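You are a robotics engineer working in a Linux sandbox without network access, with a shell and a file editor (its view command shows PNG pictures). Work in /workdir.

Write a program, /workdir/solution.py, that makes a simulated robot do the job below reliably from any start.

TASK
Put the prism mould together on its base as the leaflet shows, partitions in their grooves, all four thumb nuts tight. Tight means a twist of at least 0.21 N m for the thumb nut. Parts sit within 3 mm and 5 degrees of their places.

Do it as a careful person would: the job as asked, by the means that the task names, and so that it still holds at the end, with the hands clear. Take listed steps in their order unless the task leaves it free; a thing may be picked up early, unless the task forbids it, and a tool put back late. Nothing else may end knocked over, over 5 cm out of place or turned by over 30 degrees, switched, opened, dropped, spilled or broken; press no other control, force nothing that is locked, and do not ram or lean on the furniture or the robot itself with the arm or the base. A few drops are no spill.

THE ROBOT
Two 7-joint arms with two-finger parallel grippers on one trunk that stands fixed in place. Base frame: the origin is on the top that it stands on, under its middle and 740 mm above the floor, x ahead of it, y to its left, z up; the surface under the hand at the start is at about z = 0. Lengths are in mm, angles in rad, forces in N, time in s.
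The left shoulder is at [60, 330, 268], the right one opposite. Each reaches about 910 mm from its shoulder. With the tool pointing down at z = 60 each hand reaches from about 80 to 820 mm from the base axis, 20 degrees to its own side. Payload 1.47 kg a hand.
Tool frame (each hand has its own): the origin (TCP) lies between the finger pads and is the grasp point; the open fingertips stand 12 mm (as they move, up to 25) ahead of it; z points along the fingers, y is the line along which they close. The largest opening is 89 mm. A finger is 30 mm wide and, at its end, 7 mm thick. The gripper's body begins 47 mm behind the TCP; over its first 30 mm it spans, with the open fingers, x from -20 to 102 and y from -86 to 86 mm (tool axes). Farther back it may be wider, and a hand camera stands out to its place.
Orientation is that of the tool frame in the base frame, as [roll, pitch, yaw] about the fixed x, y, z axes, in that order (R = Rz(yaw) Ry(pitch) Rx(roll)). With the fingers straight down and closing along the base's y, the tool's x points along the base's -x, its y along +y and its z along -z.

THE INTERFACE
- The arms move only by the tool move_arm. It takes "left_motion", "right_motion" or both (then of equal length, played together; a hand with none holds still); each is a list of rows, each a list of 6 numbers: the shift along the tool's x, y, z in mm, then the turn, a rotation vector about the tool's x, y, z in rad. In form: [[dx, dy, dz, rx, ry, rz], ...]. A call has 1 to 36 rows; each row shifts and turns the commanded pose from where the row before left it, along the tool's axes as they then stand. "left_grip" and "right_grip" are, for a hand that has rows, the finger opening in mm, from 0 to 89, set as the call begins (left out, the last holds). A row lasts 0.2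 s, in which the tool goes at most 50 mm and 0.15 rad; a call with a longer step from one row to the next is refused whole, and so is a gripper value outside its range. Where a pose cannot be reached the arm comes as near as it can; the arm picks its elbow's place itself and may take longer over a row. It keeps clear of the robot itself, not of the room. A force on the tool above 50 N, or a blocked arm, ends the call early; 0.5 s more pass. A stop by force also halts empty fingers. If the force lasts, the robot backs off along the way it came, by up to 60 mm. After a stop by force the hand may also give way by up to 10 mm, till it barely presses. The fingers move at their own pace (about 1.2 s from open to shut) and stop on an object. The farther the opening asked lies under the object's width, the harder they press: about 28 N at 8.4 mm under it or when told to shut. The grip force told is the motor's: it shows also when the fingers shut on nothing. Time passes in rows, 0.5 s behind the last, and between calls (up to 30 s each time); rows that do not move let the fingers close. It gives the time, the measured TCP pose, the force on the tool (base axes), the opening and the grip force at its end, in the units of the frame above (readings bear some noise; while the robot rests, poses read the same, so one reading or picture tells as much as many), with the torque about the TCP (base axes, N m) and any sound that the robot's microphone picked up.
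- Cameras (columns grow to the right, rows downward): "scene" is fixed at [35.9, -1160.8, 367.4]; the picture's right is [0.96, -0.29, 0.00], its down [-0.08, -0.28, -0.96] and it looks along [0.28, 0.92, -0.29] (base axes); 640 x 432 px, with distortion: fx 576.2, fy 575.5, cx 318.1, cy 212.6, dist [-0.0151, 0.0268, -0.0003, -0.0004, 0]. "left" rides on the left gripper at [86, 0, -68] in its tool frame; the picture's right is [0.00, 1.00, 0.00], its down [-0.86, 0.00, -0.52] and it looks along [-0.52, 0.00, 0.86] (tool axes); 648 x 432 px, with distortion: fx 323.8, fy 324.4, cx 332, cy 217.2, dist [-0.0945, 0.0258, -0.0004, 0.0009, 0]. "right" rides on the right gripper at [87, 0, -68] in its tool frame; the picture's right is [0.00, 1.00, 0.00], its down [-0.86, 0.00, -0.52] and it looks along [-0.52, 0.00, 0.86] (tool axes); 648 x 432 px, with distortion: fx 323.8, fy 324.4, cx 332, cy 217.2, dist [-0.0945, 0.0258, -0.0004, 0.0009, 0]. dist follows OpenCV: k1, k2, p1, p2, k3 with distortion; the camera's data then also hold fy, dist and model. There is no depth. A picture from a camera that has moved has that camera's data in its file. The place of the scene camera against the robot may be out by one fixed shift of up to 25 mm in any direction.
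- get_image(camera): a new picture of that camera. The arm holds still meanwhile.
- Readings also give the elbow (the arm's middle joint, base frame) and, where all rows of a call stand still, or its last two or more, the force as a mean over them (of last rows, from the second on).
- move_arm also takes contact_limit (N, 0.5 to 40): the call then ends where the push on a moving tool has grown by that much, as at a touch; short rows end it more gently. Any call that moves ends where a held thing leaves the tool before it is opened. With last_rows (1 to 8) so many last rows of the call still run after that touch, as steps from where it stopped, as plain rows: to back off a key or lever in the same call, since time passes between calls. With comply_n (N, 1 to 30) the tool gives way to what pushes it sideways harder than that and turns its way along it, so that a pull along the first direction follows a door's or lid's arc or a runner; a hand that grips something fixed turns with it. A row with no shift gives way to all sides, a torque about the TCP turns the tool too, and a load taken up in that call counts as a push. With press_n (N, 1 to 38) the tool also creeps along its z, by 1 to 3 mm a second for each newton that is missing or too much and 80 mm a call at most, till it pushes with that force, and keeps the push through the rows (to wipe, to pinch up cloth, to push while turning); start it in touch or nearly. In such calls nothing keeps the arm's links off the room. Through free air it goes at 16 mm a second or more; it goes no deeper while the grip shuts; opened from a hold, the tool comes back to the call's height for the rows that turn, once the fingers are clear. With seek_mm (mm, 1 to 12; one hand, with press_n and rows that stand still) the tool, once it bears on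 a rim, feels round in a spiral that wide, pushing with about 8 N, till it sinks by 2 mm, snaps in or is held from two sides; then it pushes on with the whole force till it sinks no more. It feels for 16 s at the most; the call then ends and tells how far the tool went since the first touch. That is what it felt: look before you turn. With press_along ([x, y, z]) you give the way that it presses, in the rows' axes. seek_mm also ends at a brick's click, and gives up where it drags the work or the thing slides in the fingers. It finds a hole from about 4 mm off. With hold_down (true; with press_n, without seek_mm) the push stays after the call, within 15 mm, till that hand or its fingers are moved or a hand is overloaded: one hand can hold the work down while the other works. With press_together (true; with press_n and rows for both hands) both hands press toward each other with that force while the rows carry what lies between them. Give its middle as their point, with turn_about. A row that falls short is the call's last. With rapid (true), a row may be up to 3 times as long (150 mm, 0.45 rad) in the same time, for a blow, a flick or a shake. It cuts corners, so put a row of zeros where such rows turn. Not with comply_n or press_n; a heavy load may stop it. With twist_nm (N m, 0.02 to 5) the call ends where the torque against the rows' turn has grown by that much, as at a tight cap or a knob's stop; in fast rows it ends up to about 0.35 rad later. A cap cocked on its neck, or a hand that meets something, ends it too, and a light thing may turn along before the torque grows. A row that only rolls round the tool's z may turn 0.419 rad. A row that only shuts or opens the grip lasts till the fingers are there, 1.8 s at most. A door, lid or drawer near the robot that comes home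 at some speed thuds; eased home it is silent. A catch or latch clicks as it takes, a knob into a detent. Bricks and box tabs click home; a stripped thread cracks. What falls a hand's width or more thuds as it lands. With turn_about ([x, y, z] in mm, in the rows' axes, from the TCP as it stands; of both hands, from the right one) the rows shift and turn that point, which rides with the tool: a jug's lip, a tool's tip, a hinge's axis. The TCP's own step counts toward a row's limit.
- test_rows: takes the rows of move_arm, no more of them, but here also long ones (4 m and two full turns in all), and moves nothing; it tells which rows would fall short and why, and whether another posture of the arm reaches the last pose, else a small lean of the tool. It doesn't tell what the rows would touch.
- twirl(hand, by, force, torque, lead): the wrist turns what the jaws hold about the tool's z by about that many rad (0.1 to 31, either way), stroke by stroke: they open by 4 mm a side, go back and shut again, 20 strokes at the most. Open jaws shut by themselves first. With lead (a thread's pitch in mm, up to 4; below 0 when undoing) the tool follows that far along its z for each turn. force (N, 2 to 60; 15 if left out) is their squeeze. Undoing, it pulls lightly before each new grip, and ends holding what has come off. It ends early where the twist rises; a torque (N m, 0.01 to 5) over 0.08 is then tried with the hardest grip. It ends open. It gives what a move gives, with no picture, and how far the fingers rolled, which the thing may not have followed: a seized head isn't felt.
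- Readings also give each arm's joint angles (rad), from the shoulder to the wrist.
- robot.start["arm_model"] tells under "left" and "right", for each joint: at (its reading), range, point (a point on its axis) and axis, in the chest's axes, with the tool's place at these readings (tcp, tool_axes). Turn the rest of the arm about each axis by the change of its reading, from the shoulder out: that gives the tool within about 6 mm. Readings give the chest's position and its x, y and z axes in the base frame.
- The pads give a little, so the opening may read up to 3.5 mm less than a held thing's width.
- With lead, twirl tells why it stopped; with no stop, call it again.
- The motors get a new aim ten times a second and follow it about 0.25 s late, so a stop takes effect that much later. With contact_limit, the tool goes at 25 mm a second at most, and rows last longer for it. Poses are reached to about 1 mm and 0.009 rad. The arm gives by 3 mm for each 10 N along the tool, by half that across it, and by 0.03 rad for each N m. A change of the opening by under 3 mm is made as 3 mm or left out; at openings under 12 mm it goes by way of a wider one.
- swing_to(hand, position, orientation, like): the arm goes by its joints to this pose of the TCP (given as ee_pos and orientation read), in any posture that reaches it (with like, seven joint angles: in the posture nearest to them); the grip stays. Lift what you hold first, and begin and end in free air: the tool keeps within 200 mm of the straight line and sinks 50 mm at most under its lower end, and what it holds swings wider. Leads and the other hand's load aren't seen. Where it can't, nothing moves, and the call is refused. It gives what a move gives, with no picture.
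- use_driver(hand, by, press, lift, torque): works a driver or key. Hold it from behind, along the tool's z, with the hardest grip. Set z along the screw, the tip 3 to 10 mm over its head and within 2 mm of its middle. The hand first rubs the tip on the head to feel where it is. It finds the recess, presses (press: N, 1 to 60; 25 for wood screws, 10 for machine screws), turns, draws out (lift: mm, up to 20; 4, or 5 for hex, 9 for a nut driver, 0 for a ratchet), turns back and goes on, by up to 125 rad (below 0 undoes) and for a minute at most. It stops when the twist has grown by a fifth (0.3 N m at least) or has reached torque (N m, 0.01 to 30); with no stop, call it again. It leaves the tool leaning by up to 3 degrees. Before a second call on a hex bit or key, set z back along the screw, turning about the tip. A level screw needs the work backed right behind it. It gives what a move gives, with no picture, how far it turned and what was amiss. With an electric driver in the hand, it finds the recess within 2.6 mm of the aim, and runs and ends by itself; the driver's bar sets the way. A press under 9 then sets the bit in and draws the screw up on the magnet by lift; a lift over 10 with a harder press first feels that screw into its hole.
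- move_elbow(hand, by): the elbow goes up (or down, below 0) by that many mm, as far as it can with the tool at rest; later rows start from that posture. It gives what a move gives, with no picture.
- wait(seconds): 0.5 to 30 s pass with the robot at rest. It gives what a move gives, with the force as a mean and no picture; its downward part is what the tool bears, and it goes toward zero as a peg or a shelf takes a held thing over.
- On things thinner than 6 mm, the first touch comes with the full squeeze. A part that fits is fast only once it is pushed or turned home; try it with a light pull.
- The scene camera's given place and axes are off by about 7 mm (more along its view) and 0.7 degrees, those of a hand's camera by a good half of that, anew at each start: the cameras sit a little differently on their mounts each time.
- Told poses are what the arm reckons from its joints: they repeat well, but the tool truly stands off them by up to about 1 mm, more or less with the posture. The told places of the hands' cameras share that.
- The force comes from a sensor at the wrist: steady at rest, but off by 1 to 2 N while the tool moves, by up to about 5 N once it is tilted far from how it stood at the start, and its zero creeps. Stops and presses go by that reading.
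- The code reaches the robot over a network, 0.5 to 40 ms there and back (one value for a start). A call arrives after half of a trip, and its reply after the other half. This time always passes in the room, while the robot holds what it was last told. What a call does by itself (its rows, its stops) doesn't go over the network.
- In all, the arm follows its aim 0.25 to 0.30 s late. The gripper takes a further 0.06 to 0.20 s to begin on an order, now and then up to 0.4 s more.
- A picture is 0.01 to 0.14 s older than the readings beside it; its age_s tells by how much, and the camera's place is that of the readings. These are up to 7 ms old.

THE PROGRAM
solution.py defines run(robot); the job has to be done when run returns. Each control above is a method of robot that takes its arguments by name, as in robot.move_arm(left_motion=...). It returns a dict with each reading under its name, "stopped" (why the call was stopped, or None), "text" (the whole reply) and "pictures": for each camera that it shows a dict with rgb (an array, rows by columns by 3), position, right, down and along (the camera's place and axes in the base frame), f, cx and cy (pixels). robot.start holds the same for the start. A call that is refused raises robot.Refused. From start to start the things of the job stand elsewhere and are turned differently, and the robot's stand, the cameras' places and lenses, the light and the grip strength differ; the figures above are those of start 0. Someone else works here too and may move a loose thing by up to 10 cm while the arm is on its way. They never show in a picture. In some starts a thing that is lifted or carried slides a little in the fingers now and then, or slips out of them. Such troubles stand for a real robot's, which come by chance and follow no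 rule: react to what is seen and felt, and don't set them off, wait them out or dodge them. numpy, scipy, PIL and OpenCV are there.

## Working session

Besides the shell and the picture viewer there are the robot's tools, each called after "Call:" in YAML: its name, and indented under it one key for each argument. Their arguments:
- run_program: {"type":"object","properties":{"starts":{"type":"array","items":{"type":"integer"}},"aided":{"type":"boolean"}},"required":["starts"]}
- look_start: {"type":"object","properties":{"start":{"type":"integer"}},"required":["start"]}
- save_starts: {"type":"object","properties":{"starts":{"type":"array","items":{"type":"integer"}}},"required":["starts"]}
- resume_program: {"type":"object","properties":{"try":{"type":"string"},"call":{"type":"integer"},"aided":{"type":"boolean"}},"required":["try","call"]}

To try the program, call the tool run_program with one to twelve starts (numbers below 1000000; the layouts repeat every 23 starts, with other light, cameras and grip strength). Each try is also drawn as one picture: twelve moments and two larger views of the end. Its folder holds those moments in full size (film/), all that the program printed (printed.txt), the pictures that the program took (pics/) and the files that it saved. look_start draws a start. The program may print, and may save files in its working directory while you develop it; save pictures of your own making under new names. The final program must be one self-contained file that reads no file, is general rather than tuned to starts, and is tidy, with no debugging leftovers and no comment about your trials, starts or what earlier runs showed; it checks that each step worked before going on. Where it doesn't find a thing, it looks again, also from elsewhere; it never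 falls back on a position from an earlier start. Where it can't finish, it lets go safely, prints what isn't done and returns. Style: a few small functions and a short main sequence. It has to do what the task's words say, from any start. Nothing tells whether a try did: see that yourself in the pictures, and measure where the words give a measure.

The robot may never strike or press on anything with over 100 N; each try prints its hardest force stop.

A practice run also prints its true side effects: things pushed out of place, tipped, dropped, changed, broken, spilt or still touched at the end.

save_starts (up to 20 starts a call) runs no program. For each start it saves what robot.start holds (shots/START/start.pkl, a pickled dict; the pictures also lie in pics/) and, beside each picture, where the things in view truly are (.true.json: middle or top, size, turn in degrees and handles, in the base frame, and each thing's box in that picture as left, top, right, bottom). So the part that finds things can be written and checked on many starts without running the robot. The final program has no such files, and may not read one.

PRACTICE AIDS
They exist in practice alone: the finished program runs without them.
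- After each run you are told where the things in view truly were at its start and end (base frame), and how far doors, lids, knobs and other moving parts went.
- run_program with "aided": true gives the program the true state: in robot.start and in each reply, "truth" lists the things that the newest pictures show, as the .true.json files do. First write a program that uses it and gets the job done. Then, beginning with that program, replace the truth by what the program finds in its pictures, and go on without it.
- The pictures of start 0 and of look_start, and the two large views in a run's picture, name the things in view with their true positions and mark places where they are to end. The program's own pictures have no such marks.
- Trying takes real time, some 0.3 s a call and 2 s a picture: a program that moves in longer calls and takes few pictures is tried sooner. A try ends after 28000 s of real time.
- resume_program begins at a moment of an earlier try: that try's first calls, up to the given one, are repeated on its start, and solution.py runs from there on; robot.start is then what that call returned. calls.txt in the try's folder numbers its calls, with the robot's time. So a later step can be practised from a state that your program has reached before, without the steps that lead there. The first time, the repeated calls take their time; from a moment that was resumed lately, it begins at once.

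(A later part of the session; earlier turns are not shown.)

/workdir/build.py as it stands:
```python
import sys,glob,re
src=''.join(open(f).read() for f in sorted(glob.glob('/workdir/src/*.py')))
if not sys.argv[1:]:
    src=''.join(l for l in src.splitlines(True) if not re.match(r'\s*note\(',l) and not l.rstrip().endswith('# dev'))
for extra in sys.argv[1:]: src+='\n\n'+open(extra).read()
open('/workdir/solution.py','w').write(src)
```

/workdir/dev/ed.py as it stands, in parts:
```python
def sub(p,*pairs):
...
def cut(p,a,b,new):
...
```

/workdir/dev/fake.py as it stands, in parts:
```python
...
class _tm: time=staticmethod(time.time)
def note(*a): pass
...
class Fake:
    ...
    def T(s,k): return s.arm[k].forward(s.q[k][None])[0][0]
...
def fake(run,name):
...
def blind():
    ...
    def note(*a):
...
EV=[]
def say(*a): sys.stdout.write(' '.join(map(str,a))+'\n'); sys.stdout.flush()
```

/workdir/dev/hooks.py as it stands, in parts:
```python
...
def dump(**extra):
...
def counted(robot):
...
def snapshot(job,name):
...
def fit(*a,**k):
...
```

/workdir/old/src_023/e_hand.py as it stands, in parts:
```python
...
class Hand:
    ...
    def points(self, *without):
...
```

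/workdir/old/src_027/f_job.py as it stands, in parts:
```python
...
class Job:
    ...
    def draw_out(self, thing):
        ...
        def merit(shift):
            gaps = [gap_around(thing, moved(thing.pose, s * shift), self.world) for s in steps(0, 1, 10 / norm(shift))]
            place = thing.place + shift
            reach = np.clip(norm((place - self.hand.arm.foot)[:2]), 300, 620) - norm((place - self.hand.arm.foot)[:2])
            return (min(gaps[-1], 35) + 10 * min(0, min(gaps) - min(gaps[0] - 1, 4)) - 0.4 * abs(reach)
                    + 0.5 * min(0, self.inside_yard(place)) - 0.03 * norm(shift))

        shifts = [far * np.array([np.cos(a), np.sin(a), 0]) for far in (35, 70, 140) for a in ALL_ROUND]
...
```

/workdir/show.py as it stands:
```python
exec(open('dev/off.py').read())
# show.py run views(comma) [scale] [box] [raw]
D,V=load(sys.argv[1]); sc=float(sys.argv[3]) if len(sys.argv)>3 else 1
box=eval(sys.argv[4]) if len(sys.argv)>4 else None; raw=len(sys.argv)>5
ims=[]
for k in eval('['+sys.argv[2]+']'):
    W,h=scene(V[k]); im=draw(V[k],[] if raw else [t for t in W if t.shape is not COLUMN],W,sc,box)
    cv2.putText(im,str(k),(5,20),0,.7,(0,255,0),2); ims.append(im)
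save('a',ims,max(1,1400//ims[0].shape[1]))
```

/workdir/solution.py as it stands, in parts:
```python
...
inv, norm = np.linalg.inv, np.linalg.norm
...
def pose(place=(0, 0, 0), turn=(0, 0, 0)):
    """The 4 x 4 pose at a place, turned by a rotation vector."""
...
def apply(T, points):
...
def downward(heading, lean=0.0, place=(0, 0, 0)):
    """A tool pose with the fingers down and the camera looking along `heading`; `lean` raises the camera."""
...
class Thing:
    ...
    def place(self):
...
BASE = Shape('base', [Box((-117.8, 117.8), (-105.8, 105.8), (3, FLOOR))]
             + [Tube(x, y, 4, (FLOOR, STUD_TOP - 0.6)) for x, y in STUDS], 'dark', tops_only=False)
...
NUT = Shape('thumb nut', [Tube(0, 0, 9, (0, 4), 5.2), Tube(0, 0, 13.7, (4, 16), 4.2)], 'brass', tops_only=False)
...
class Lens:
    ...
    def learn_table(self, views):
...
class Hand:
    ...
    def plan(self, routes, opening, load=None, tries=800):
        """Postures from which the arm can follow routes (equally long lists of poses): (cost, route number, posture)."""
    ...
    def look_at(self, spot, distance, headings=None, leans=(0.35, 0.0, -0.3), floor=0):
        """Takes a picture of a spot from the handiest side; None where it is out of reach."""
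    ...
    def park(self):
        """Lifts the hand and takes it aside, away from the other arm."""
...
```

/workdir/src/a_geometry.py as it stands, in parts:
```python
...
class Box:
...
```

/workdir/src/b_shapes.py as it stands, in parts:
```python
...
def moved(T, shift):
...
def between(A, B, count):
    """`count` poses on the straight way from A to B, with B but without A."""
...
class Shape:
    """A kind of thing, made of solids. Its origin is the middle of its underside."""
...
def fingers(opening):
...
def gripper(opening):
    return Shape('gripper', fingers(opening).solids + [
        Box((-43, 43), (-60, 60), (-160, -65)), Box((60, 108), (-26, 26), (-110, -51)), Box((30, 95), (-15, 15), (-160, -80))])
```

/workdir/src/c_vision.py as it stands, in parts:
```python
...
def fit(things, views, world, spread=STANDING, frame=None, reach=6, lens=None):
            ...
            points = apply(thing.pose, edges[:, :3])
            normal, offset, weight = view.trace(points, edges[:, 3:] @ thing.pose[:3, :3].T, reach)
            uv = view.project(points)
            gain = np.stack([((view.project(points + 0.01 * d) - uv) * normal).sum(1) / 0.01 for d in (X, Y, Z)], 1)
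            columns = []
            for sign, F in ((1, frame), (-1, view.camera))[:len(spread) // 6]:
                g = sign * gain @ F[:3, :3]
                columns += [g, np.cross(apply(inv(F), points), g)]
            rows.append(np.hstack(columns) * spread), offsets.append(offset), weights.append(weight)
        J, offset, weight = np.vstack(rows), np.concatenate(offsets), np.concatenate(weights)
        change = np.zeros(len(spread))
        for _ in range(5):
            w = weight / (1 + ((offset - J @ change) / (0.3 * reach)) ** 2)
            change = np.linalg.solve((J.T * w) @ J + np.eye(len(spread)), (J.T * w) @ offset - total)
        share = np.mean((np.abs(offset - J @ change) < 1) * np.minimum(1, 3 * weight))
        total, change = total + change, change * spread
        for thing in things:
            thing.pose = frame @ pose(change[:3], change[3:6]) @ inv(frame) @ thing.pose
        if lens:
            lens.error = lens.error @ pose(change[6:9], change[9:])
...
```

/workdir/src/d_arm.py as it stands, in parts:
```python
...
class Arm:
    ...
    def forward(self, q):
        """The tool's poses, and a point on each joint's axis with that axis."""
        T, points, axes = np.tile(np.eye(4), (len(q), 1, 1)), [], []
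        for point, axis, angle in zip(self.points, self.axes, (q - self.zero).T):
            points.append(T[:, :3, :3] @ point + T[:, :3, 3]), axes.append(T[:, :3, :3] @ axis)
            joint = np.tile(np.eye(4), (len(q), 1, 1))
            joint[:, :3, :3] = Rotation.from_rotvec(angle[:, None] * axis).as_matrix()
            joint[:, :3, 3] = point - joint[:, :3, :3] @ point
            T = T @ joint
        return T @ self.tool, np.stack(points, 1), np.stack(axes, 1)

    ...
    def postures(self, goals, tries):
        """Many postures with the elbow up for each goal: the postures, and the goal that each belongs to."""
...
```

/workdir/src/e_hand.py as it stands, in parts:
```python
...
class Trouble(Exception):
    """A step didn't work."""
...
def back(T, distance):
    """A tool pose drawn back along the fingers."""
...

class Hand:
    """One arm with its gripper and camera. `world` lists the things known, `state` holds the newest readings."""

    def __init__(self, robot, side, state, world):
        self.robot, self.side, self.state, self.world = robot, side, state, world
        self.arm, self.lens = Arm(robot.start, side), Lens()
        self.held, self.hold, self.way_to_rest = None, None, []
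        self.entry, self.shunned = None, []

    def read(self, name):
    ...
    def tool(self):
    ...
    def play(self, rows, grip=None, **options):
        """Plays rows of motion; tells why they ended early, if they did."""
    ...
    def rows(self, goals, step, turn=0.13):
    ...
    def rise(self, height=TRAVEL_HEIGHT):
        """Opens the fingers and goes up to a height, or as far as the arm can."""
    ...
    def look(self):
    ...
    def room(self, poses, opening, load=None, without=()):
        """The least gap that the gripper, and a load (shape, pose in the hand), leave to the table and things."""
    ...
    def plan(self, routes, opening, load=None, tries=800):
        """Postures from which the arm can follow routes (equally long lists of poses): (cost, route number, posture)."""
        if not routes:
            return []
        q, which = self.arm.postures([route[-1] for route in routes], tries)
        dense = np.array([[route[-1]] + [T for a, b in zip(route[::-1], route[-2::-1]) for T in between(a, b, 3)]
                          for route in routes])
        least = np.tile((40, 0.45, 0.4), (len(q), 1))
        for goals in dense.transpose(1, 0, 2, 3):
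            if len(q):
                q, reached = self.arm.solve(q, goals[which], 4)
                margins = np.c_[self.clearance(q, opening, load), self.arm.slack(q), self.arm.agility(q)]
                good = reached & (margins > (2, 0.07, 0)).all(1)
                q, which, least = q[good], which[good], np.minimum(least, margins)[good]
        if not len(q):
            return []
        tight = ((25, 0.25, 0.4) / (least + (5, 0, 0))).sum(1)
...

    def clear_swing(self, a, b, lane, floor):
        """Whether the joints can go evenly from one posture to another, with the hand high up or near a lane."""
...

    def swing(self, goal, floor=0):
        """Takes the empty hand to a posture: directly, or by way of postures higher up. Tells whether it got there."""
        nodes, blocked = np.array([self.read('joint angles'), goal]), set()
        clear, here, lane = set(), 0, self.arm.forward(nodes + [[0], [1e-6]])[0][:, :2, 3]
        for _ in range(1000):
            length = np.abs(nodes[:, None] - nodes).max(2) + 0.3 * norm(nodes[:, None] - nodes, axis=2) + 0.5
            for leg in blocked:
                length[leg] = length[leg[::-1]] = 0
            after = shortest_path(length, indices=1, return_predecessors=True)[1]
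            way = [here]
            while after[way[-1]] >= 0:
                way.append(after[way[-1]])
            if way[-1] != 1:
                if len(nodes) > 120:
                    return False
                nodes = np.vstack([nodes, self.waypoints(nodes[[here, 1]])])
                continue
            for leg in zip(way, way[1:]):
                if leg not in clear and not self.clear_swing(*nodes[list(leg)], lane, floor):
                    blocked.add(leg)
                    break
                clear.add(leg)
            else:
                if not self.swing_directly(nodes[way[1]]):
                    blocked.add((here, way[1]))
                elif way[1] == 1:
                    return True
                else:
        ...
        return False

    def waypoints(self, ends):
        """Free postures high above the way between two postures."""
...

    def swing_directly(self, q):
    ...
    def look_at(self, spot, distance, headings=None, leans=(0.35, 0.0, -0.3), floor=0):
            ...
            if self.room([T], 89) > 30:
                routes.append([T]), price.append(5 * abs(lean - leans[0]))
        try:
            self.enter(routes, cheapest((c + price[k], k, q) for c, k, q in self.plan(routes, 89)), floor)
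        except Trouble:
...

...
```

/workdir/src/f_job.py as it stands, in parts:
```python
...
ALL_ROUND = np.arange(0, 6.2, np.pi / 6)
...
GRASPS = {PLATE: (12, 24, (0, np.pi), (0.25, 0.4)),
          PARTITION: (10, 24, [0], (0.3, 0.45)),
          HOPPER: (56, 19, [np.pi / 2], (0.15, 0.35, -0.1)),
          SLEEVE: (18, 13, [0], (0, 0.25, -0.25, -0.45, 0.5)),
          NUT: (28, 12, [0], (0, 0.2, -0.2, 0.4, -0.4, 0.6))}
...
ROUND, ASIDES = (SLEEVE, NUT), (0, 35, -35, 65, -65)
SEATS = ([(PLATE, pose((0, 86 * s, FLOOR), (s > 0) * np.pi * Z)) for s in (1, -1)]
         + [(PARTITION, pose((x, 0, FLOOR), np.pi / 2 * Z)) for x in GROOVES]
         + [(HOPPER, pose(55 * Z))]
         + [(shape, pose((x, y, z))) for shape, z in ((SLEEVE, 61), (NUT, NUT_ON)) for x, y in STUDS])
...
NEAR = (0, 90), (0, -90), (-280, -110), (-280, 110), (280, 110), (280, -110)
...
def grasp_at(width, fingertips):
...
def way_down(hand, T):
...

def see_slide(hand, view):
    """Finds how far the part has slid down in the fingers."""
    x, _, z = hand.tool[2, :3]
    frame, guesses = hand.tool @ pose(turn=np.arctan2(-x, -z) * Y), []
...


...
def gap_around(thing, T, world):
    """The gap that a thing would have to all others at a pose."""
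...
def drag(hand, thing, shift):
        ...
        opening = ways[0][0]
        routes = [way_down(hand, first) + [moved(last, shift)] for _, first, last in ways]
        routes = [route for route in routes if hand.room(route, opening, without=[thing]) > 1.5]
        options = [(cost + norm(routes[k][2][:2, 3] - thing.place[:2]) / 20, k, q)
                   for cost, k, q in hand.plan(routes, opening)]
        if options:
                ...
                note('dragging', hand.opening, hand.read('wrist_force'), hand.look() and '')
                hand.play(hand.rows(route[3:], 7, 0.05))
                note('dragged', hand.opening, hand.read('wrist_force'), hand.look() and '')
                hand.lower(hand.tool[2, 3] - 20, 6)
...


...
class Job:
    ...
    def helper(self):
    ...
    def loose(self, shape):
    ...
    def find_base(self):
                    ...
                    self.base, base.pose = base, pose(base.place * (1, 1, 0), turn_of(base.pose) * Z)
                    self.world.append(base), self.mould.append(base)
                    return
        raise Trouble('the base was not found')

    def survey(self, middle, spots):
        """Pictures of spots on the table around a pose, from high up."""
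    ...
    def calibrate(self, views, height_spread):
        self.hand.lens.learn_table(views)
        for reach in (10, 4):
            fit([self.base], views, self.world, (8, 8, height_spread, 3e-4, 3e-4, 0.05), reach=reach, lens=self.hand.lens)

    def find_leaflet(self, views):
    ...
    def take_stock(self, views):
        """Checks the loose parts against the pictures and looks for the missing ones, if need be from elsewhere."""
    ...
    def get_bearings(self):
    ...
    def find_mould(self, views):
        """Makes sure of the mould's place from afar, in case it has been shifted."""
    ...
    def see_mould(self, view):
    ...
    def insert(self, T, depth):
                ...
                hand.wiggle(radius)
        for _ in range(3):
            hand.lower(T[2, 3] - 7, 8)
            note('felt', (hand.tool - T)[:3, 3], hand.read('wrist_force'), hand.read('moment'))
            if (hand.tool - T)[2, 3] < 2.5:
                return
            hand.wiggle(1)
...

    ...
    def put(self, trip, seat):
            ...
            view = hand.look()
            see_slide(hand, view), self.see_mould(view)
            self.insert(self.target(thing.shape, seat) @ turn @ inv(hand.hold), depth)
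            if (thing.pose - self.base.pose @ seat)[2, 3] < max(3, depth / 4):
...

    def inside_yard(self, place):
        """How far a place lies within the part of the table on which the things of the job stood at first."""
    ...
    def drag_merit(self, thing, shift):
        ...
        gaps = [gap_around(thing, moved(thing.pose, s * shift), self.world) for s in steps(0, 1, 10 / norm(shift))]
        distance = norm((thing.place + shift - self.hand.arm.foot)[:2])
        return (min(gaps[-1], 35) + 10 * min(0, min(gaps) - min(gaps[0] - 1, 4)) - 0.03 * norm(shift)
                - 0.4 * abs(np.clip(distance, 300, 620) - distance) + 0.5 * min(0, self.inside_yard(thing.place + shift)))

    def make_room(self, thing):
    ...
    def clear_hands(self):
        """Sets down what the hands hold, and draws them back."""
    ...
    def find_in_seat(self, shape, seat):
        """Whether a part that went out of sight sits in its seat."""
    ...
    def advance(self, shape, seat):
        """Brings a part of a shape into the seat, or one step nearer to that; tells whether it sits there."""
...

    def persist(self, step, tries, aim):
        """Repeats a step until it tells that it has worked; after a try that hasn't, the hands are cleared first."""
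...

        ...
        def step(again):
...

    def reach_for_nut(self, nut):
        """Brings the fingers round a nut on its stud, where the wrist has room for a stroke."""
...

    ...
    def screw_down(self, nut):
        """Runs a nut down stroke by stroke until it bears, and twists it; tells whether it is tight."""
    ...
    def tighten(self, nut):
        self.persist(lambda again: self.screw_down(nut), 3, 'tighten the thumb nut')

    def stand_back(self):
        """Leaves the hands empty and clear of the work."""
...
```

```bash
cd /workdir && grep -v "swing " runs/035_start208/log.txt | sed -n '/v88 c597/,/snapshot 13/p' | cut -c1-260 | head -40; echo; grep -v "swing " runs/035_start220/log.txt | sed -n '/v101 c627/,/snapshot 11/p' | cut -c1-200; python3 show.py 035_start208 88,99,100,111,112,123 0.7
```

```text
[v88 c597] TROUBLE the thumb nut slipped out of the fingers [ 182. -656.  153.] 912.40 
[v94 c620] find mould [np.float32(0.92), np.float32(0.92)] D[ 0.26  0.17 -0.  ] r[ 0.1 -0.1 -1.6]
[v98 c632] stock [('lea', 483, -350), ('thu', 70, -625, -1, array([0., 0., 1.])), ('thu_', 174, -502, 15, array([ 0.,  0., -1.])), ('thu', 305, -500, 0, array([0.12, 0.19, 0.98]))]
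[v98 c632] stock [('lea', 483, -350), ('thu', 70, -625, -1, array([0., 0., 1.])), ('thu_', 174, -502, 15, array([ 0.,  0., -1.])), ('thu', 305, -500, 0, array([0.12, 0.19, 0.98]))]
[v98 c635] trip thumb nut [ 305. -500.   -0.] [ 224. -466.   92.] lean 0.20 cost 22.01
[v99 c637] hover 0.47 D[ 3.26 -0.19  0.  ] r[-0. -0.  0.]
[v100 c638] TROUBLE the thumb nut is not where it was [ 306. -535.   94.] 983.70 
[v106 c661] find mould [np.float32(0.9), np.float32(0.91)] D[ 0.2  -0.1   0.01] r[0.8 0.4 1.2]
[v110 c673] stock [('lea', 483, -350), ('thu', 70, -625, -1, array([0., 0., 1.])), ('thu_', 174, -502, 15, array([ 0.,  0., -1.])), ('thu', 304, -501, -2, array([0., 0., 1.]))]
[v110 c673] stock [('lea', 483, -350), ('thu', 70, -625, -1, array([0., 0., 1.])), ('thu_', 174, -502, 15, array([ 0.,  0., -1.])), ('thu', 304, -501, -2, array([0., 0., 1.]))]
[v110 c676] trip thumb nut [ 304. -501.   -2.] [ 224. -466.   92.] lean -0.56 cost 19.27
[v111 c678] hover 0.53 D[ 2.28  0.16 -0.05] r[ 0.  0. -0.]
[v112 c679] TROUBLE the thumb nut is not where it was [ 304. -552.   82.] 1052.60 
[v118 c702] find mould [np.float32(0.91), np.float32(0.91)] D[-0.02 -0.    0.  ] r[ 0.1  0.2 -0.7]
[v122 c714] stock [('lea', 483, -350), ('thu', 70, -625, -1, array([0., 0., 1.])), ('thu_', 174, -502, 15, array([ 0.,  0., -1.])), ('thu', 304, -496, 2, array([0.35, 0.34, 0.88]))]
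[v122 c714] stock [('lea', 483, -350), ('thu', 70, -625, -1, array([0., 0., 1.])), ('thu_', 174, -502, 15, array([ 0.,  0., -1.])), ('thu', 304, -496, 2, array([0.35, 0.34, 0.88]))]
[v122 c717] trip thumb nut [ 304. -496.    2.] [ 224. -466.   92.] lean -0.39 cost 17.32
[v123 c719] hover 0.95 D[ 0.64  0.86 -0.  ] r[-0.  -0.1 -0. ]
[v123 c722] gripped 27.50 27.3 [-1.1 -0.2  2.2] D[-0.29 -0.29  1.44] r[-0.  -3.8  2.6]
[v124 c724] held 0.43 D[1.26 0.08 0.04] r[-0.  -3.8  2.6] 0.08 27.50
[v125 c727] slide [np.float32(0.63), np.float32(0.58), np.float32(0.45), np.float32(0.42), np.float32(0.26)] D[-0.01  0.07 -0.3 ] r[ 0. -0. -0.]
[v125 c727] mould 0.80 D[-0.23  0.7   0.58] r[-0.   0.  -0.6]
[v125 c732] aimed D[-0.34  0.05 -0.11] r[ 1.  -0.4  1.9] [-0.3 -0.4 -1.7] [ 0.05  0.   -0.01]
[v125 c737] felt [ 0.12 -0.32 -0.97] [-0.8 -0.1 -0.3] [-0.02 -0.02  0.02]
[v126 c741] mould 0.90 D[-0.11 -0.1   0.01] r[-0.  -0.   0.8]
[v126 c741] placed [0.83 0.87 0.74] D[ 0.02 -0.16  0.03] r[-0.  0.  0.]
[v127 c747] mould 0.89 D[ 0.17 -0.31 -0.11] r[ 0.  -0.2 -0.2]
[v127 c754] unwound 2.21 6.65 D[ 0.2   0.1  -0.36] r[-1.  1. -3.]
[v127 c759] unwound 2.20 6.21 D[-0.2   0.1   0.38] r[ 7. -2. -5.]
[v127 c764] unwound 2.20 5.78 D[ 0.3  -0.3  -0.59] r[ 2. -2. -5.]
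[v127 c769] unwound 2.21 5.34 D[ 0.4  -0.2  -0.25] r[-0.  3. -1.]
[v127 c774] unwound 2.20 4.90 D[-0.1  -0.2   0.59] r[-0. -1. -3.]
[v127 c779] unwound 2.20 4.46 D[-0.3   0.1   0.23] r[ 2. -0.  2.]
[v127 c784] unwound 2.20 4.02 D[ 0.1   0.2  -0.13] r[0. 3. 1.]
[v127 c789] unwound 2.20 3.59 D[-0.2   0.2   0.51] r[-2. -2. -6.]
[v127 c794] unwound 2.21 3.15 D[-0.2  -0.01  0.55] r[ 7.  0. -1.]
[v127 c799] unwound 2.20 2.71 D[-0.1  -0.    0.48] r[-2.  7.  1.]
[v127 c804] unwound 2.20 2.27 D[0.4  0.1  0.12] r[0. 3. 1.]
[v127 c809] unwound 2.20 1.83 D[-0.3   0.1  -0.14] r[-5.2 -4.  -1. ]
[v127 c814] unwound 2.21 1.39 D[-0.2  0.1  0.2] r[-2. -2. -1.]

[v101 c627] trip sleeve [ 305. -148.   -2.] [647.  43.  59.] lean 0.43 cost 27.98
[v102 c629] hover 0.91 D[ 2.34  0.25 -0.16] r[-0.1 -0.2  0. ]
[v102 c632] gripped 17.20 24.8 [ 0.3 -0.4  1.8] D[-0.66 -1.06 -0.61] r[3.3 0.7 0. ]
[v103 c634] held 0.41 D[-1.1  -0.99 -0.15] r[ 3.3  0.6 -0. ] -1.11 17.20
[v104 c638] slide [np.float32(0.35), np.float32(0.15), np.float32(-0.02), np.float32(-0.02), np.float32(-0.05)] D[-0.01  0.02  0.04] r[-0.  0.  0.]
[v104 c638] mould 0.95 D[ 0.71 -0.26 -0.05] r[ 0.   0.  -0.5]
[v104 c640] aimed D[-0.11  0.13  0.27] r[ 1.   1.8 -0.1] [1.  0.3 1.4] [ 0.02  0.23 -0.02]
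[v104 c643] level 2.50 False D[1.49 0.66 1.61] r[ 0.   6.8 -0.1] 3.40 [ 1.8 -0.7  4.8] [ 0.02  0.15 -0.01]
[v104 c645] level 2.50 False D[1.96 0.95 0.37] r[-2.   8.8 -0.1] 4.90 [ 1.8 -1.6  6.3] [-0.02  0.13 -0.02]
[v104 c649] level 8.50 False D[0.86 0.72 0.03] r[ 0.   6.8 -0.1] 1.40 [ 2.7 -2.4  2.8] [-0.05  0.17 -0.04]
[v104 c652] level 11.50 False D[1.48 0.97 0.84] r[0.4 6.8 0.8] 1.30 [ 2.8 -2.1  2.7] [-0.02  0.18 -0.04]
[v104 c655] felt [ 1.25 -1.34 12.4 ] [ 3.5 -2.9  1.1] [ 0.03  0.2  -0.04]
[v104 c657] felt [ 1.65 -1.24  4.9 ] [ 3.2 -2.7  1.7] [-0.03  0.21  0.  ]
[v104 c659] felt [ 1.25 -1.54  4.9 ] [ 3.  -2.9  1.4] [0.01 0.17 0.02]
[v105 c661] slide [np.float32(0.38), np.float32(0.17), np.float32(0.1), np.float32(-0.02), np.float32(-0.06)] D[-0.    0.01 -0.03] r[ 0. -0.  0.]
[v106 c665] mould 0.81 D[-1.28  0.64 -0.17] r[ 0.  -0.  -1.2]
[v106 c665] placed [0.6  0.67 0.56] D[1.   0.55 0.09] r[-0.1  0.2  0. ]
[v111 c685] find mould [np.float32(0.84), np.float32(0.84)] D[-0.14 -0.01  0.01] r[-0.3 -0.6  2.4]
[v111 c685] stock [('lea', 548, -74), ('sle', 648, 43), ('thu', 400, 323), ('thu', 486, 243), ('thu', 309, 196), ('thu', 188, 285)]
[v111 c685] stock [('lea', 548, -74), ('sle', 648, 43), ('thu', 400, 323), ('thu', 486, 243), ('thu', 309, 196), ('thu', 188, 285)]
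[v111 c688] trip sleeve [648.  43.  59.] [646.  43.  59.] lean 0.00 cost 12.58
[v112 c690] hover 0.91 D[ 0.83  0.16 -0.04] r[-0.1 -0.   0.5]
[v112 c693] gripped 16.80 24.7 [0.8 0.1 0.6] D[-0.23 -0.22  0.38] r[-3.4 -0.4 -0.5]
[v113 c695] held 0.48 D[-0.35 -0.2  -0.08] r[-3.4 -0.3 -0.5] -0.08 16.80
[v114 c698] slide [np.float32(0.62), np.float32(0.28), np.float32(0.28), np.float32(0.23), np.float32(0.21)] D[ 0.03  0.   -0.19] r[ 0. -0.  0.]
[v114 c698] mould 0.78 D[-0.18 -0.6   0.78] r[-0.  -0.1  0.8]
[v114 c701] aimed D[-0.41 -0.33 -0.02] r[0.1 0.7 1.7] [ 0.9 -0.1  0.6] [0.02 0.18 0.02]
[v114 c708] felt [ 0.57 -0.05 -0.82] [0.5 0.2 1.3] [0.01 0.15 0.03]
[v115 c712] mould 0.78 D[ 0.01  0.96 -0.11] r[-0.2 -0.2 -2.5]
[v115 c712] placed [0.74 0.52 0.49] D[-0.93  0.37 -0.05] r[-0.1 -0.2 -0. ]
#### snapshot 11 call 713 clock 1182.0
```

View /workdir/v/a.png

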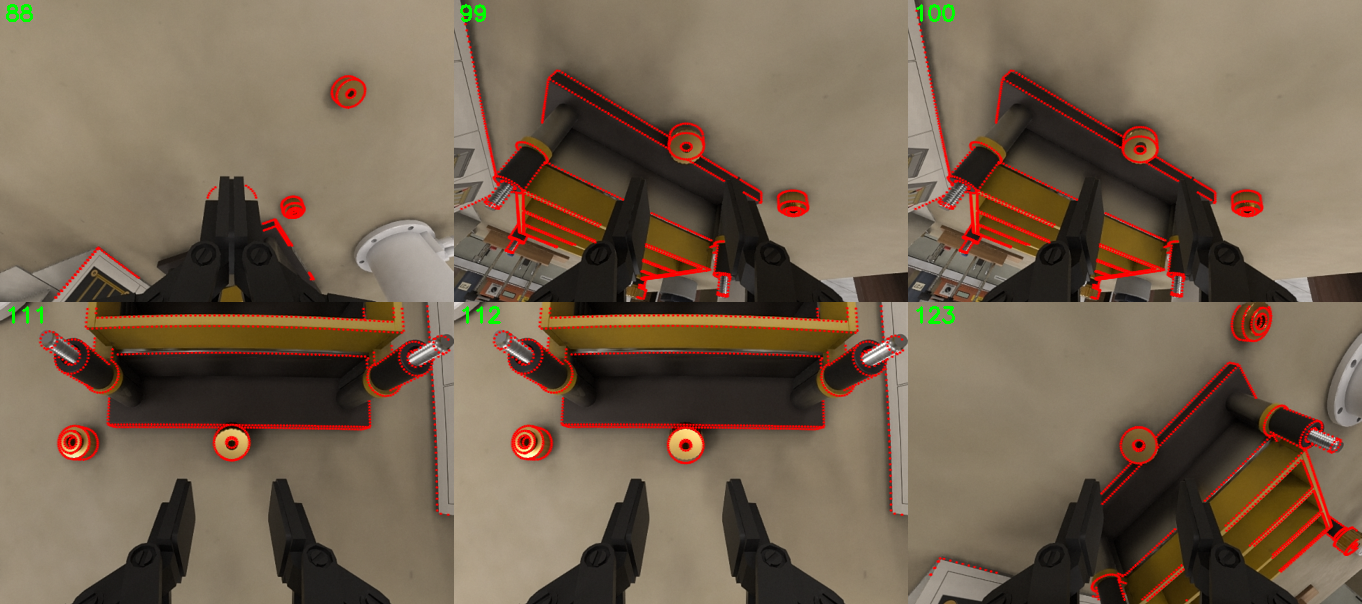

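```bash
cd /workdir && cp -r src old/src_035 && cat dev/ed.py && sed -n 283,293p src/f_job.py && python3 - <<'E'
exec(open('dev/ed.py').read())
sub('src/b_shapes.py',
("""    return Shape('gripper', fingers(opening).solids + [
        Box((-43, 43), (-60, 60), (-160, -65)), Box((60, 108), (-26, 26), (-110, -51)), Box((30, 95), (-15, 15), (-160, -80))])
""","""    body = [Box((-43, 43), (-60, 60), (-160, -65)), Box((-21, 21), (-67, 67), (-100, -40))]
    camera = [Box((60, 108), (-26, 26), (-110, -51)), Box((30, 95), (-15, 15), (-160, -80))]
    return Shape('gripper', fingers(opening).solids + body + camera)
"""))
sub('src/f_job.py',
("""        routes = [way_down(hand, first) + [moved(last, shift)] for _, first, last in ways]
        routes = [route for route in routes if hand.room(route, opening, without=[thing]) > 1.5]
""","""        routes = [way_down(hand, first) + [moved(last, shift)] for _, first, last in ways]
        routes = [route for route in routes
                  if hand.room(route[:3] + between(*route[2:], 8), opening, without=[thing]) > 1.5]
"""),
("""                hand.play(hand.rows(route[3:], 7, 0.05))
""","""                hand.play(hand.rows(route[3:], 5, 0.05), contact_limit=14)
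"""))
E
```

```text
def sub(p,*pairs):
    p='/workdir/'+p; s=open(p).read()
    for a,b in pairs:
        assert s.count(a)==1,(p,a,s.count(a))
        s=s.replace(a,b)
    open(p,'w').write(s)
def cut(p,a,b,new):
    p='/workdir/'+p; s=open(p).read(); i=s.index(a); j=s.index(b,i) if b else len(s)
    open(p,'w').write(s[:i]+new+s[j:])
            hand.rise(340)
        return hand

    def find_base(self):
        """Looks over the table from high up, first between the hands, until the base is seen."""
        first = sum(hand.tool[:3, 3] for hand in self.hands) / 2 * (1, 1, 0)
        spots = [np.array([x, y, 0.0]) for x in (300, 600) for y in (-600, -300, 0, 300, 600)]
        for spot in [first] + sorted(spots, key=lambda s: norm(s - first)):
            hand = self.use(min(self.hands, key=lambda h: norm(h.arm.foot - spot)))
            view = hand.look_at(spot, 470, floor=300)
            if view is None:
```

```bash
cd /workdir && python3 - <<'E'
exec(open('dev/ed.py').read())
cut('src/e_hand.py',"    def swing(self, goal, floor=0):","    def waypoints(self, ends):",'''    def swing(self, goal, floor=0):
        """Takes the empty hand to a posture: directly, or by way of postures higher up. Tells whether it got there."""
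        nodes, clear, blocked = np.array([self.read('joint angles'), goal]), set(), set()
        here, refusals, lane = 0, 0, self.arm.forward(nodes + [[0], [1e-6]])[0][:, :2, 3]
        for _ in range(1000):
            way = shortest_way(nodes, here, blocked)
            if not way:
                if len(nodes) > 120:
                    break
                nodes = np.vstack([nodes, self.waypoints(nodes[[here, 1]])])
                continue
            for leg in zip(way, way[1:]):
                if leg not in clear and not self.clear_swing(*nodes[list(leg)], lane, floor):
                    blocked.add(leg)
                    break
                clear.add(leg)
            else:
                if self.swing_directly(nodes[way[1]]):
                    here = way[1]
                else:
                    blocked.add((here, way[1]))
                    refusals += 1
                if here == 1 or refusals > 2:
                    break
        return here == 1

''')
sub('src/e_hand.py',
("class Hand:\n",'''def shortest_way(postures, first, blocked):
    """The numbers of the postures that lead from the first to number 1 without a blocked leg; None if none do."""
    apart = postures[:, None] - postures
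    length = np.abs(apart).max(2) + 0.3 * norm(apart, axis=2) + 0.5
    for leg in blocked:
        length[leg] = length[leg[::-1]] = 0
    after, way = shortest_path(length, indices=1, return_predecessors=True)[1], [first]
    while after[way[-1]] >= 0:
        way.append(after[way[-1]])
    return way if way[-1] == 1 else None


class Hand:
'''),
("                routes.append([T]), price.append(5 * abs(lean - leans[0]))\n","                routes.append([T])\n                price.append(5 * abs(lean - leans[0]))\n"),
('"""Postures from which the arm can follow routes (equally long lists of poses): (cost, route number, posture)."""','"""Postures from which the arm can follow routes (equally long lists of poses): (cost, route, posture)."""'),
)
sub('src/d_arm.py',
("            points.append(T[:, :3, :3] @ point + T[:, :3, 3]), axes.append(T[:, :3, :3] @ axis)\n","            points.append(T[:, :3, :3] @ point + T[:, :3, 3])\n            axes.append(T[:, :3, :3] @ axis)\n"))
sub('src/c_vision.py',
("            rows.append(np.hstack(columns) * spread), offsets.append(offset), weights.append(weight)\n","            rows.append(np.hstack(columns) * spread)\n            offsets.append(offset)\n            weights.append(weight)\n"))
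sub('src/f_job.py',
("                    self.world.append(base), self.mould.append(base)\n","                    self.world.append(base)\n                    self.mould.append(base)\n"),
("            see_slide(hand, view), self.see_mould(view)\n","            see_slide(hand, view)\n            self.see_mould(view)\n"),
("""        self.persist(lambda again: self.screw_down(nut), 3, 'tighten the thumb nut')
""","""        self.persist(lambda: self.screw_down(nut), 4, 'tighten the thumb nut')
"""),
("""        for _ in range(3):
            with contextlib.suppress(Trouble):
                return self.clear_hands()
        return print('The hands could not be drawn back.')
""","""        self.hand = None
        for _ in range(3):
            with contextlib.suppress(Trouble):
                self.clear_hands()
                return
        print('The hands could not be drawn back all the way.')
"""))
cut('src/f_job.py',"    def persist(self, step, tries, aim):","    def reach_for_nut",'''    def look_again(self):
        """Clears the hands and finds anew where everything is."""
        self.clear_hands()
        views = self.survey(self.base.pose, NEAR)
        self.find_mould(views)
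        self.take_stock(views)

    def persist(self, step, tries, aim):
        """Repeats a step until it tells that it has worked, with a fresh look after each try that hasn't."""
        for attempt in range(tries):
            try:
                if attempt:
                    self.look_again()
                if step():
                    self.hand.rise()
                    return
            except Trouble as trouble:
                note('TROUBLE', trouble, self.hand.tool[:3, 3].round(), self.hand.state['clock'], self.hand.look() and '')
                print(f'Setback: {trouble}.')
        raise Trouble(f'could not {aim}')

    def mount(self, shape, seat):
        self.persist(lambda: self.find_in_seat(shape, seat) or self.advance(shape, seat), 20,
                     f'put the {shape.name} in its place')

''')
E
python3 build.py && awk 'length>120 {print FILENAME": "FNR": "length}' solution.py; python3 -m pyflakes solution.py 2>&1 | head; grep -n "), [a-z_.]*\.\(append\|add\)(" solution.py; cat t17.py dev/fake.py
```

```text
solution.py: 999: 124
solution.py: 1173: 124
solution.py: 1263: 122
solution.py: 1362: 128
solution.py: 1425: 122
solution.py: 1512: 123
python3.13: No module named pyflakes
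exec(open('dev/fake.py').read())
job,robot=fake(sys.argv[1],sys.argv[2]); blind()
job.hand.swing_directly(job.hand.plan([[downward(0,0,job.base.place+300*Z)]],89)[0][2]); job.helper.park()
n0=note
def note(*a):
    if a[0] in('drag','trip','TROUBLE'): say(*a[:7],'%.0f'%(time.time()-t))
Job.survey=lambda s,*a: s.hand.look_at(s.base.place,440) and []
t=time.time()
for shape,seat in SEATS[int(sys.argv[2]):int(sys.argv[3])]: job.mount(shape,seat)
say('ok',time.time()-t)
"""kinematic stand-in for the robot, for testing the planning offline"""
exec(open('/workdir/dev/off.py').read())
class _tm: time=staticmethod(time.time)
def note(*a): pass
SHARE=[0]
class Refused(Exception): pass
class Fake:
    Refused=Refused
    def __init__(s,start):
        s.start=start; s.arm={k:Arm(start,k) for k in ('left','right')}
        s.q={k:np.array(start[k+'_joint angles'],float) for k in s.arm}; s.w={k:89. for k in s.arm}; s.clock=0; s.width=lambda side:0; s.path=[]
    def T(s,k): return s.arm[k].forward(s.q[k][None])[0][0]
    def reply(s,stopped=None):
        r=dict(stopped=stopped,text='',clock=s.clock)
        for k in s.arm:
            T=s.T(k); r.update({k+'_ee_pos':T[:3,3],k+'_orientation':Rotation.from_matrix(T[:3,:3]).as_euler('xyz'),k+'_joint angles':s.q[k],k+'_gripper_width':s.w[k],k+'_wrist_force':np.zeros(3),k+'_moment':np.zeros(3),k+'_grip_force':0})
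        return r
    def follow(s,k,rows):
        T,q,a=s.T(k),s.q[k][None],s.arm[k]; ok=True
        for r in rows:
            T=T@pose(r[:3],r[3:]); q,good=a.solve(q,T[None],5)
            for _ in range(40):
                if a.slack(q)[0]>0: break
                q,good=a.solve(np.clip(q,a.low+.03,a.high-.03),T[None],2)
            ok&=bool(good[0]) and a.slack(q)[0]>0
        return q[0],ok
    def move_arm(s,**kw):
        for k in s.arm:
            if k+'_motion' in kw:
                assert len(kw[k+'_motion'])<=36
                s.q[k],ok=s.follow(k,kw[k+'_motion']); s.clock+=0.2*len(kw[k+'_motion'])+.5
                if k+'_grip' in kw: s.w[k]=max(kw[k+'_grip'],s.width(k) if kw[k+'_grip']==0 else 0)
                if not ok: return s.reply('blocked')
        return s.reply()
    def test_rows(s,**kw):
        k=next(iter(kw))[:-7]; return dict(text='ok' if s.follow(k,kw[k+'_motion'])[1] else 'fall short')
    def swing_to(s,hand,like,**kw):
        s.clock+=1+np.abs(s.q[hand]-like).max(); s.q[hand]=np.array(like); s.path.append(s.T(hand)[:3,3].round()); return s.reply()
def fake(run,name):
    S=pickle.load(open(f'/workdir/runs/{run}/snap_{name}.pkl','rb')); robot=Fake(S['start']); job=Job(robot)
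    job.world[:]=[Thing(SH[n],T) for n,T in S['world']]; job.mould=[job.world[k] for k in S['mould']]; job.base=job.mould[0]
    job.yard=cv2.convexHull(np.float32([t.place[:2] for t in job.world if t.shape in (BASE,*GRASPS)]))
    job.hand=[h for h in job.hands if h.side==S['side']][0]
    return job,robot
import traceback
def blind():
    g=globals(); g['fit']=lambda *a,**k:1.0; g['see_slide']=lambda *a:None; g['way_up_is_right']=lambda *a:True; Job.find_mould=lambda *a:None; g['print']=lambda *a,**k:None
    Hand.look=lambda s:None; Job.take_stock=lambda s,v:None; Job.find_in_seat=lambda *a:False
    def survey(s,*a): s.hand.look_at(s.base.place+(0,0,0),440); return []
    Job.survey=survey
    def seated(s,thing,T,view): thing.pose=T; s.mould.append(thing); return True
    Job.is_seated=seated
    cl=Hand.clasp
    def clasp(s,thing,grasp): s.robot.width=lambda side:grasp.width; cl(s,thing,grasp)
    Hand.clasp=clasp
    lo=Hand.lower
    def lower(s,height,limit):
        if s.held: height=max(height,s.tool[2,3]-apply(s.held.pose,s.held.shape.cloud)[:,2].min()) 
        return lo(s,height,limit)
    Hand.lower=lower
    def note(*a):
        if a[0]=='TROUBLE': EV.append('!'+str(a[1])+'@'+'<'.join(f.name for f in traceback.extract_tb(a[1].__traceback__)[:0:-1][:3]))
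        if a[0]=='drag': EV.append('drag%d%s'%(a[2],a[4][:2]))
        if a[0]=='trip': EV.append(a[1][0]+'%.2f'%a[5])
    g['note']=note
EV=[]
def say(*a): sys.stdout.write(' '.join(map(str,a))+'\n'); sys.stdout.flush()
```

```bash
cd /workdir && for n in 999 1173 1263 1362 1425 1512; do sed -n ${n}p solution.py; done; (timeout 550 python3 t17.py 035_start220 2 11 > o1.txt 2>&1 &) ; ls runs | grep "start13\|start105"; timeout 550 python3 t17.py 035_start208 0 15 > o2.txt 2>&1; sleep 20; cat o1.txt o2.txt
```

```text
        return [grasp_at(GRASPS[shape][0], downward(0, lean, (8.9 - shape.bounds.hi[0], 0, 15.5))) for lean in (1.07, 1.22)]
    spots = apply(thing.pose, np.array([[x, 0, thing.shape.height / 2] for x in ASIDES[:1 if thing.shape in ROUND else 5]]))
            fit([self.base], views, self.world, (8, 8, height_spread, 3e-4, 3e-4, 0.05), reach=reach, lens=self.hand.lens)
        shares = [fit([guess], [view], [t for t in self.world if t is not thing], (0.7, 0.7, 0.2, 0.002, 0.002, 0.005), reach=3)
                - 0.4 * abs(np.clip(distance, 300, 620) - distance) + 0.5 * min(0, self.inside_yard(thing.place + shift)))
        grips = [grasp_at(width, downward(heading, 0, nut.place + (NUT.height - depth) * Z)).pose for heading in ALL_ROUND]
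009_start13
010_start13
030_start13
031_start13
drag partition 24 [680. 114.  47.] [ 0. -0. -1.] [ 0. 35.  0.] 7
drag partition 31.7 [673. 110.  44.] [ 0.31  0.35 -0.88] [ 0. 35.  0.] 10
drag partition 24 [682. 119.  47.] [ 0. -0. -1.] [-17.  30.   0.] 14
trip partition [713.  19.  -2.] [455.  90.  13.] lean -0.29552020666133944 cost 18
trip partition [664. 149.  -2.] [505.  90.  13.] lean -0.29552020666133944 cost 21
drag partition 31.7 [803.  23.  44.] [ 0.33 -0.33 -0.88] [-121.   70.    0.] 25
trip partition [689. 120.  -2.] [555.  90.  13.] lean -0.29552020666133944 cost 31
drag partition 41.6 [852.   1.  40.] [ 0.68 -0.22 -0.7 ] [-110.  191.    0.] 42
trip partition [758. 186.  -2.] [605.  90.  13.] lean -0.29552020666133944 cost 47
trip hopper [256.  61.  -1.] [530.  90.  53.] lean -0.1494381324735991 cost 52
trip sleeve [291. -69.  -2.] [626. 176.  59.] lean 1.2246467991473532e-16 cost 57
trip sleeve [248. -77.  -2.] [434. 176.  59.] lean 1.2246467991473532e-16 cost 63
trip sleeve [ 254. -130.   -1.] [434.   4.  59.] lean 1.2246467991473532e-16 cost 69
drag sleeve 0 [ 249. -172.   54.] [ 0.  0. -1.] [30. 17.  0.] 81
drag sleeve 0 [ 271. -155.   53.] [ 0.34  0.   -0.94] [30. 17.  0.] 87
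trip sleeve [ 310. -137.   -2.] [626.   4.  59.] lean 0.24740395925452305 cost 91
ok 91.34379005432129
trip end plate [ 206. -109.   -2.] [ 224. -370.   13.] lean -0.38941834230865036 cost 3
trip end plate [ 117. -116.   -2.] [ 396. -370.   13.] lean -0.24740395925452283 cost 10
trip partition [ 376. -183.   -2.] [ 310. -445.   13.] lean -0.29552020666133944 cost 15
trip partition [ 381. -140.   -2.] [ 310. -395.   13.] lean -0.29552020666133944 cost 19
trip partition [373. -85.  -2.] [ 310. -345.   13.] lean -0.29552020666133944 cost 22
trip partition [360. -14.  -2.] [ 310. -295.   13.] lean -0.29552020666133944 cost 26
trip hopper [ 324. -665.   -2.] [ 310. -370.   53.] lean -0.1494381324735991 cost 30
trip sleeve [ 482. -607.   -2.] [ 224. -274.   59.] lean 1.2246467991473532e-16 cost 34
trip sleeve [ 507. -682.   -2.] [ 224. -466.   59.] lean 1.2246467991473532e-16 cost 39
trip sleeve [ 481. -750.   -2.] [ 396. -466.   59.] lean 1.2246467991473532e-16 cost 45
trip sleeve [ 540. -596.   -2.] [ 396. -274.   59.] lean 0.24740395925452305 cost 51
trip thumb nut [ 137. -503.   -2.] [ 224. -274.   92.] lean -0.19866933079506113 cost 56
trip thumb nut [ 175. -665.   -2.] [ 224. -466.   92.] lean -0.19866933079506113 cost 61
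trip thumb nut [  70. -625.   -2.] [ 396. -466.   92.] lean 1.2246467991473532e-16 cost 68
trip thumb nut [  79. -516.   -2.] [ 396. -274.   92.] lean -0.19866933079506113 cost 73
ok 73.45403575897217
```

```bash
cd /workdir && python3 - <<'E'
exec(open('dev/ed.py').read())
sub('src/f_job.py',
("""        return [grasp_at(GRASPS[shape][0], downward(0, lean, (8.9 - shape.bounds.hi[0], 0, 15.5))) for lean in (1.07, 1.22)]
""","""        fingertips = 8.9 - shape.bounds.hi[0], 0, 15.5
        return [grasp_at(GRASPS[shape][0], downward(0, lean, fingertips)) for lean in (1.07, 1.22)]
"""),
("""    spots = apply(thing.pose, np.array([[x, 0, thing.shape.height / 2] for x in ASIDES[:1 if thing.shape in ROUND else 5]]))
""","""    asides = [0] if thing.shape in ROUND else ASIDES
    spots = apply(thing.pose, np.array([[x, 0, thing.shape.height / 2] for x in asides]))
"""),
("""        self.hand.lens.learn_table(views)
        for reach in (10, 4):
            fit([self.base], views, self.world, (8, 8, height_spread, 3e-4, 3e-4, 0.05), reach=reach, lens=self.hand.lens)
""","""        \"\"\"Fits the base's place and the error of the camera's mount together.\"\"\"
        lens = self.hand.lens
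        lens.learn_table(views)
        for reach in (10, 4):
            fit([self.base], views, self.world, (8, 8, height_spread, 3e-4, 3e-4, 0.05), reach=reach, lens=lens)
"""),
("""        shares = [fit([guess], [view], [t for t in self.world if t is not thing], (0.7, 0.7, 0.2, 0.002, 0.002, 0.005), reach=3)
                  for guess in guesses]
""","""        others = [other for other in self.world if other is not thing]
        shares = [fit([guess], [view], others, (0.7, 0.7, 0.2, 0.002, 0.002, 0.005), reach=3) for guess in guesses]
"""),
("""        distance = norm((thing.place + shift - self.hand.arm.foot)[:2])
        return (min(gaps[-1], 35) + 10 * min(0, min(gaps) - min(gaps[0] - 1, 4)) - 0.03 * norm(shift)
                - 0.4 * abs(np.clip(distance, 300, 620) - distance) + 0.5 * min(0, self.inside_yard(thing.place + shift)))
""","""        place = thing.place + shift
        distance = norm((place - self.hand.arm.foot)[:2])
        return (min(gaps[-1], 35) + 10 * min(0, min(gaps) - min(gaps[0] - 1, 4)) - 0.03 * norm(shift)
                - 0.4 * abs(np.clip(distance, 300, 620) - distance) + 0.5 * min(0, self.inside_yard(place)))
"""),
("""        grips = [grasp_at(width, downward(heading, 0, nut.place + (NUT.height - depth) * Z)).pose for heading in ALL_ROUND]
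""","""        fingertips = nut.place + (NUT.height - depth) * Z
        grips = [grasp_at(width, downward(heading, 0, fingertips)).pose for heading in ALL_ROUND]
"""))
E
python3 build.py && awk 'length>120 {print FILENAME": "FNR": "length}' solution.py
cat > t26.py <<'E'
# t26.py run seed count : whole-job planning on shuffled layouts
exec(open('dev/fake.py').read())
blind(); Job.survey=lambda s,*a: s.hand.look_at(s.base.place,440) and []
for seed in range(int(sys.argv[2]),int(sys.argv[2])+int(sys.argv[3])):
    job,robot=fake(sys.argv[1],'0'); r=np.random.default_rng(seed); EV.clear(); t=time.time()
    for th in [x for s in GRASPS for x in job.loose(s)]:
        for _ in range(50):
            T=moved(th.pose,np.r_[r.uniform(-40,40,2),0])@pose(turn=r.uniform(-.35,.35)*Z)
            if gap_around(th,T,job.world)>12 and norm(T[:2,3]-job.hand.arm.foot[:2])<890: th.pose=T; break
    job.yard=cv2.convexHull(np.float32([x.place[:2] for x in job.world if x.shape in (BASE,*GRASPS)]))
    try:
        job.hand.swing_directly(job.hand.plan([[downward(h,0,job.base.place+300*Z)] for h in (0,1.5,3,4.5)],89)[0][2]); job.helper.park()
        for shape,seat in SEATS[:int(sys.argv[4]) if len(sys.argv)>4 else 15]: job.mount(shape,seat)
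        job.stand_back(); res='ok'
    except Trouble as e: res='FAIL %s'%e
    say(seed,res,'%.0f'%(time.time()-t),' '.join(e for e in EV if e[0] in '!d')[:700])
E
(python3 t26.py 035_start220 0 24 11 > o1.txt 2>&1 &); (python3 t26.py 035_start208 100 24 > o2.txt 2>&1 &)
cat > dev/run_a.py <<'E'
TIGHTEN=True
LAST=15
def go(job,first):
    t=_tm.time()
    try:
        if first is None: job.get_bearings()
        for k,(shape,seat) in list(enumerate(SEATS))[first or 0:LAST]:
            snapshot(job,str(k))
            job.mount(shape,seat)
            if shape is NUT and TIGHTEN: job.tighten(job.mould[-1])
        print('DONE')
    except Trouble as e: print('GAVE UP',e)
    finally:
        dump(); job.stand_back(); print('real %.0f s'%(_tm.time()-t))
def run(robot): go(Job(counted(robot)),None)
E
python3 build.py dev/hooks.py dev/run_a.py
```

```text
(no output)
```

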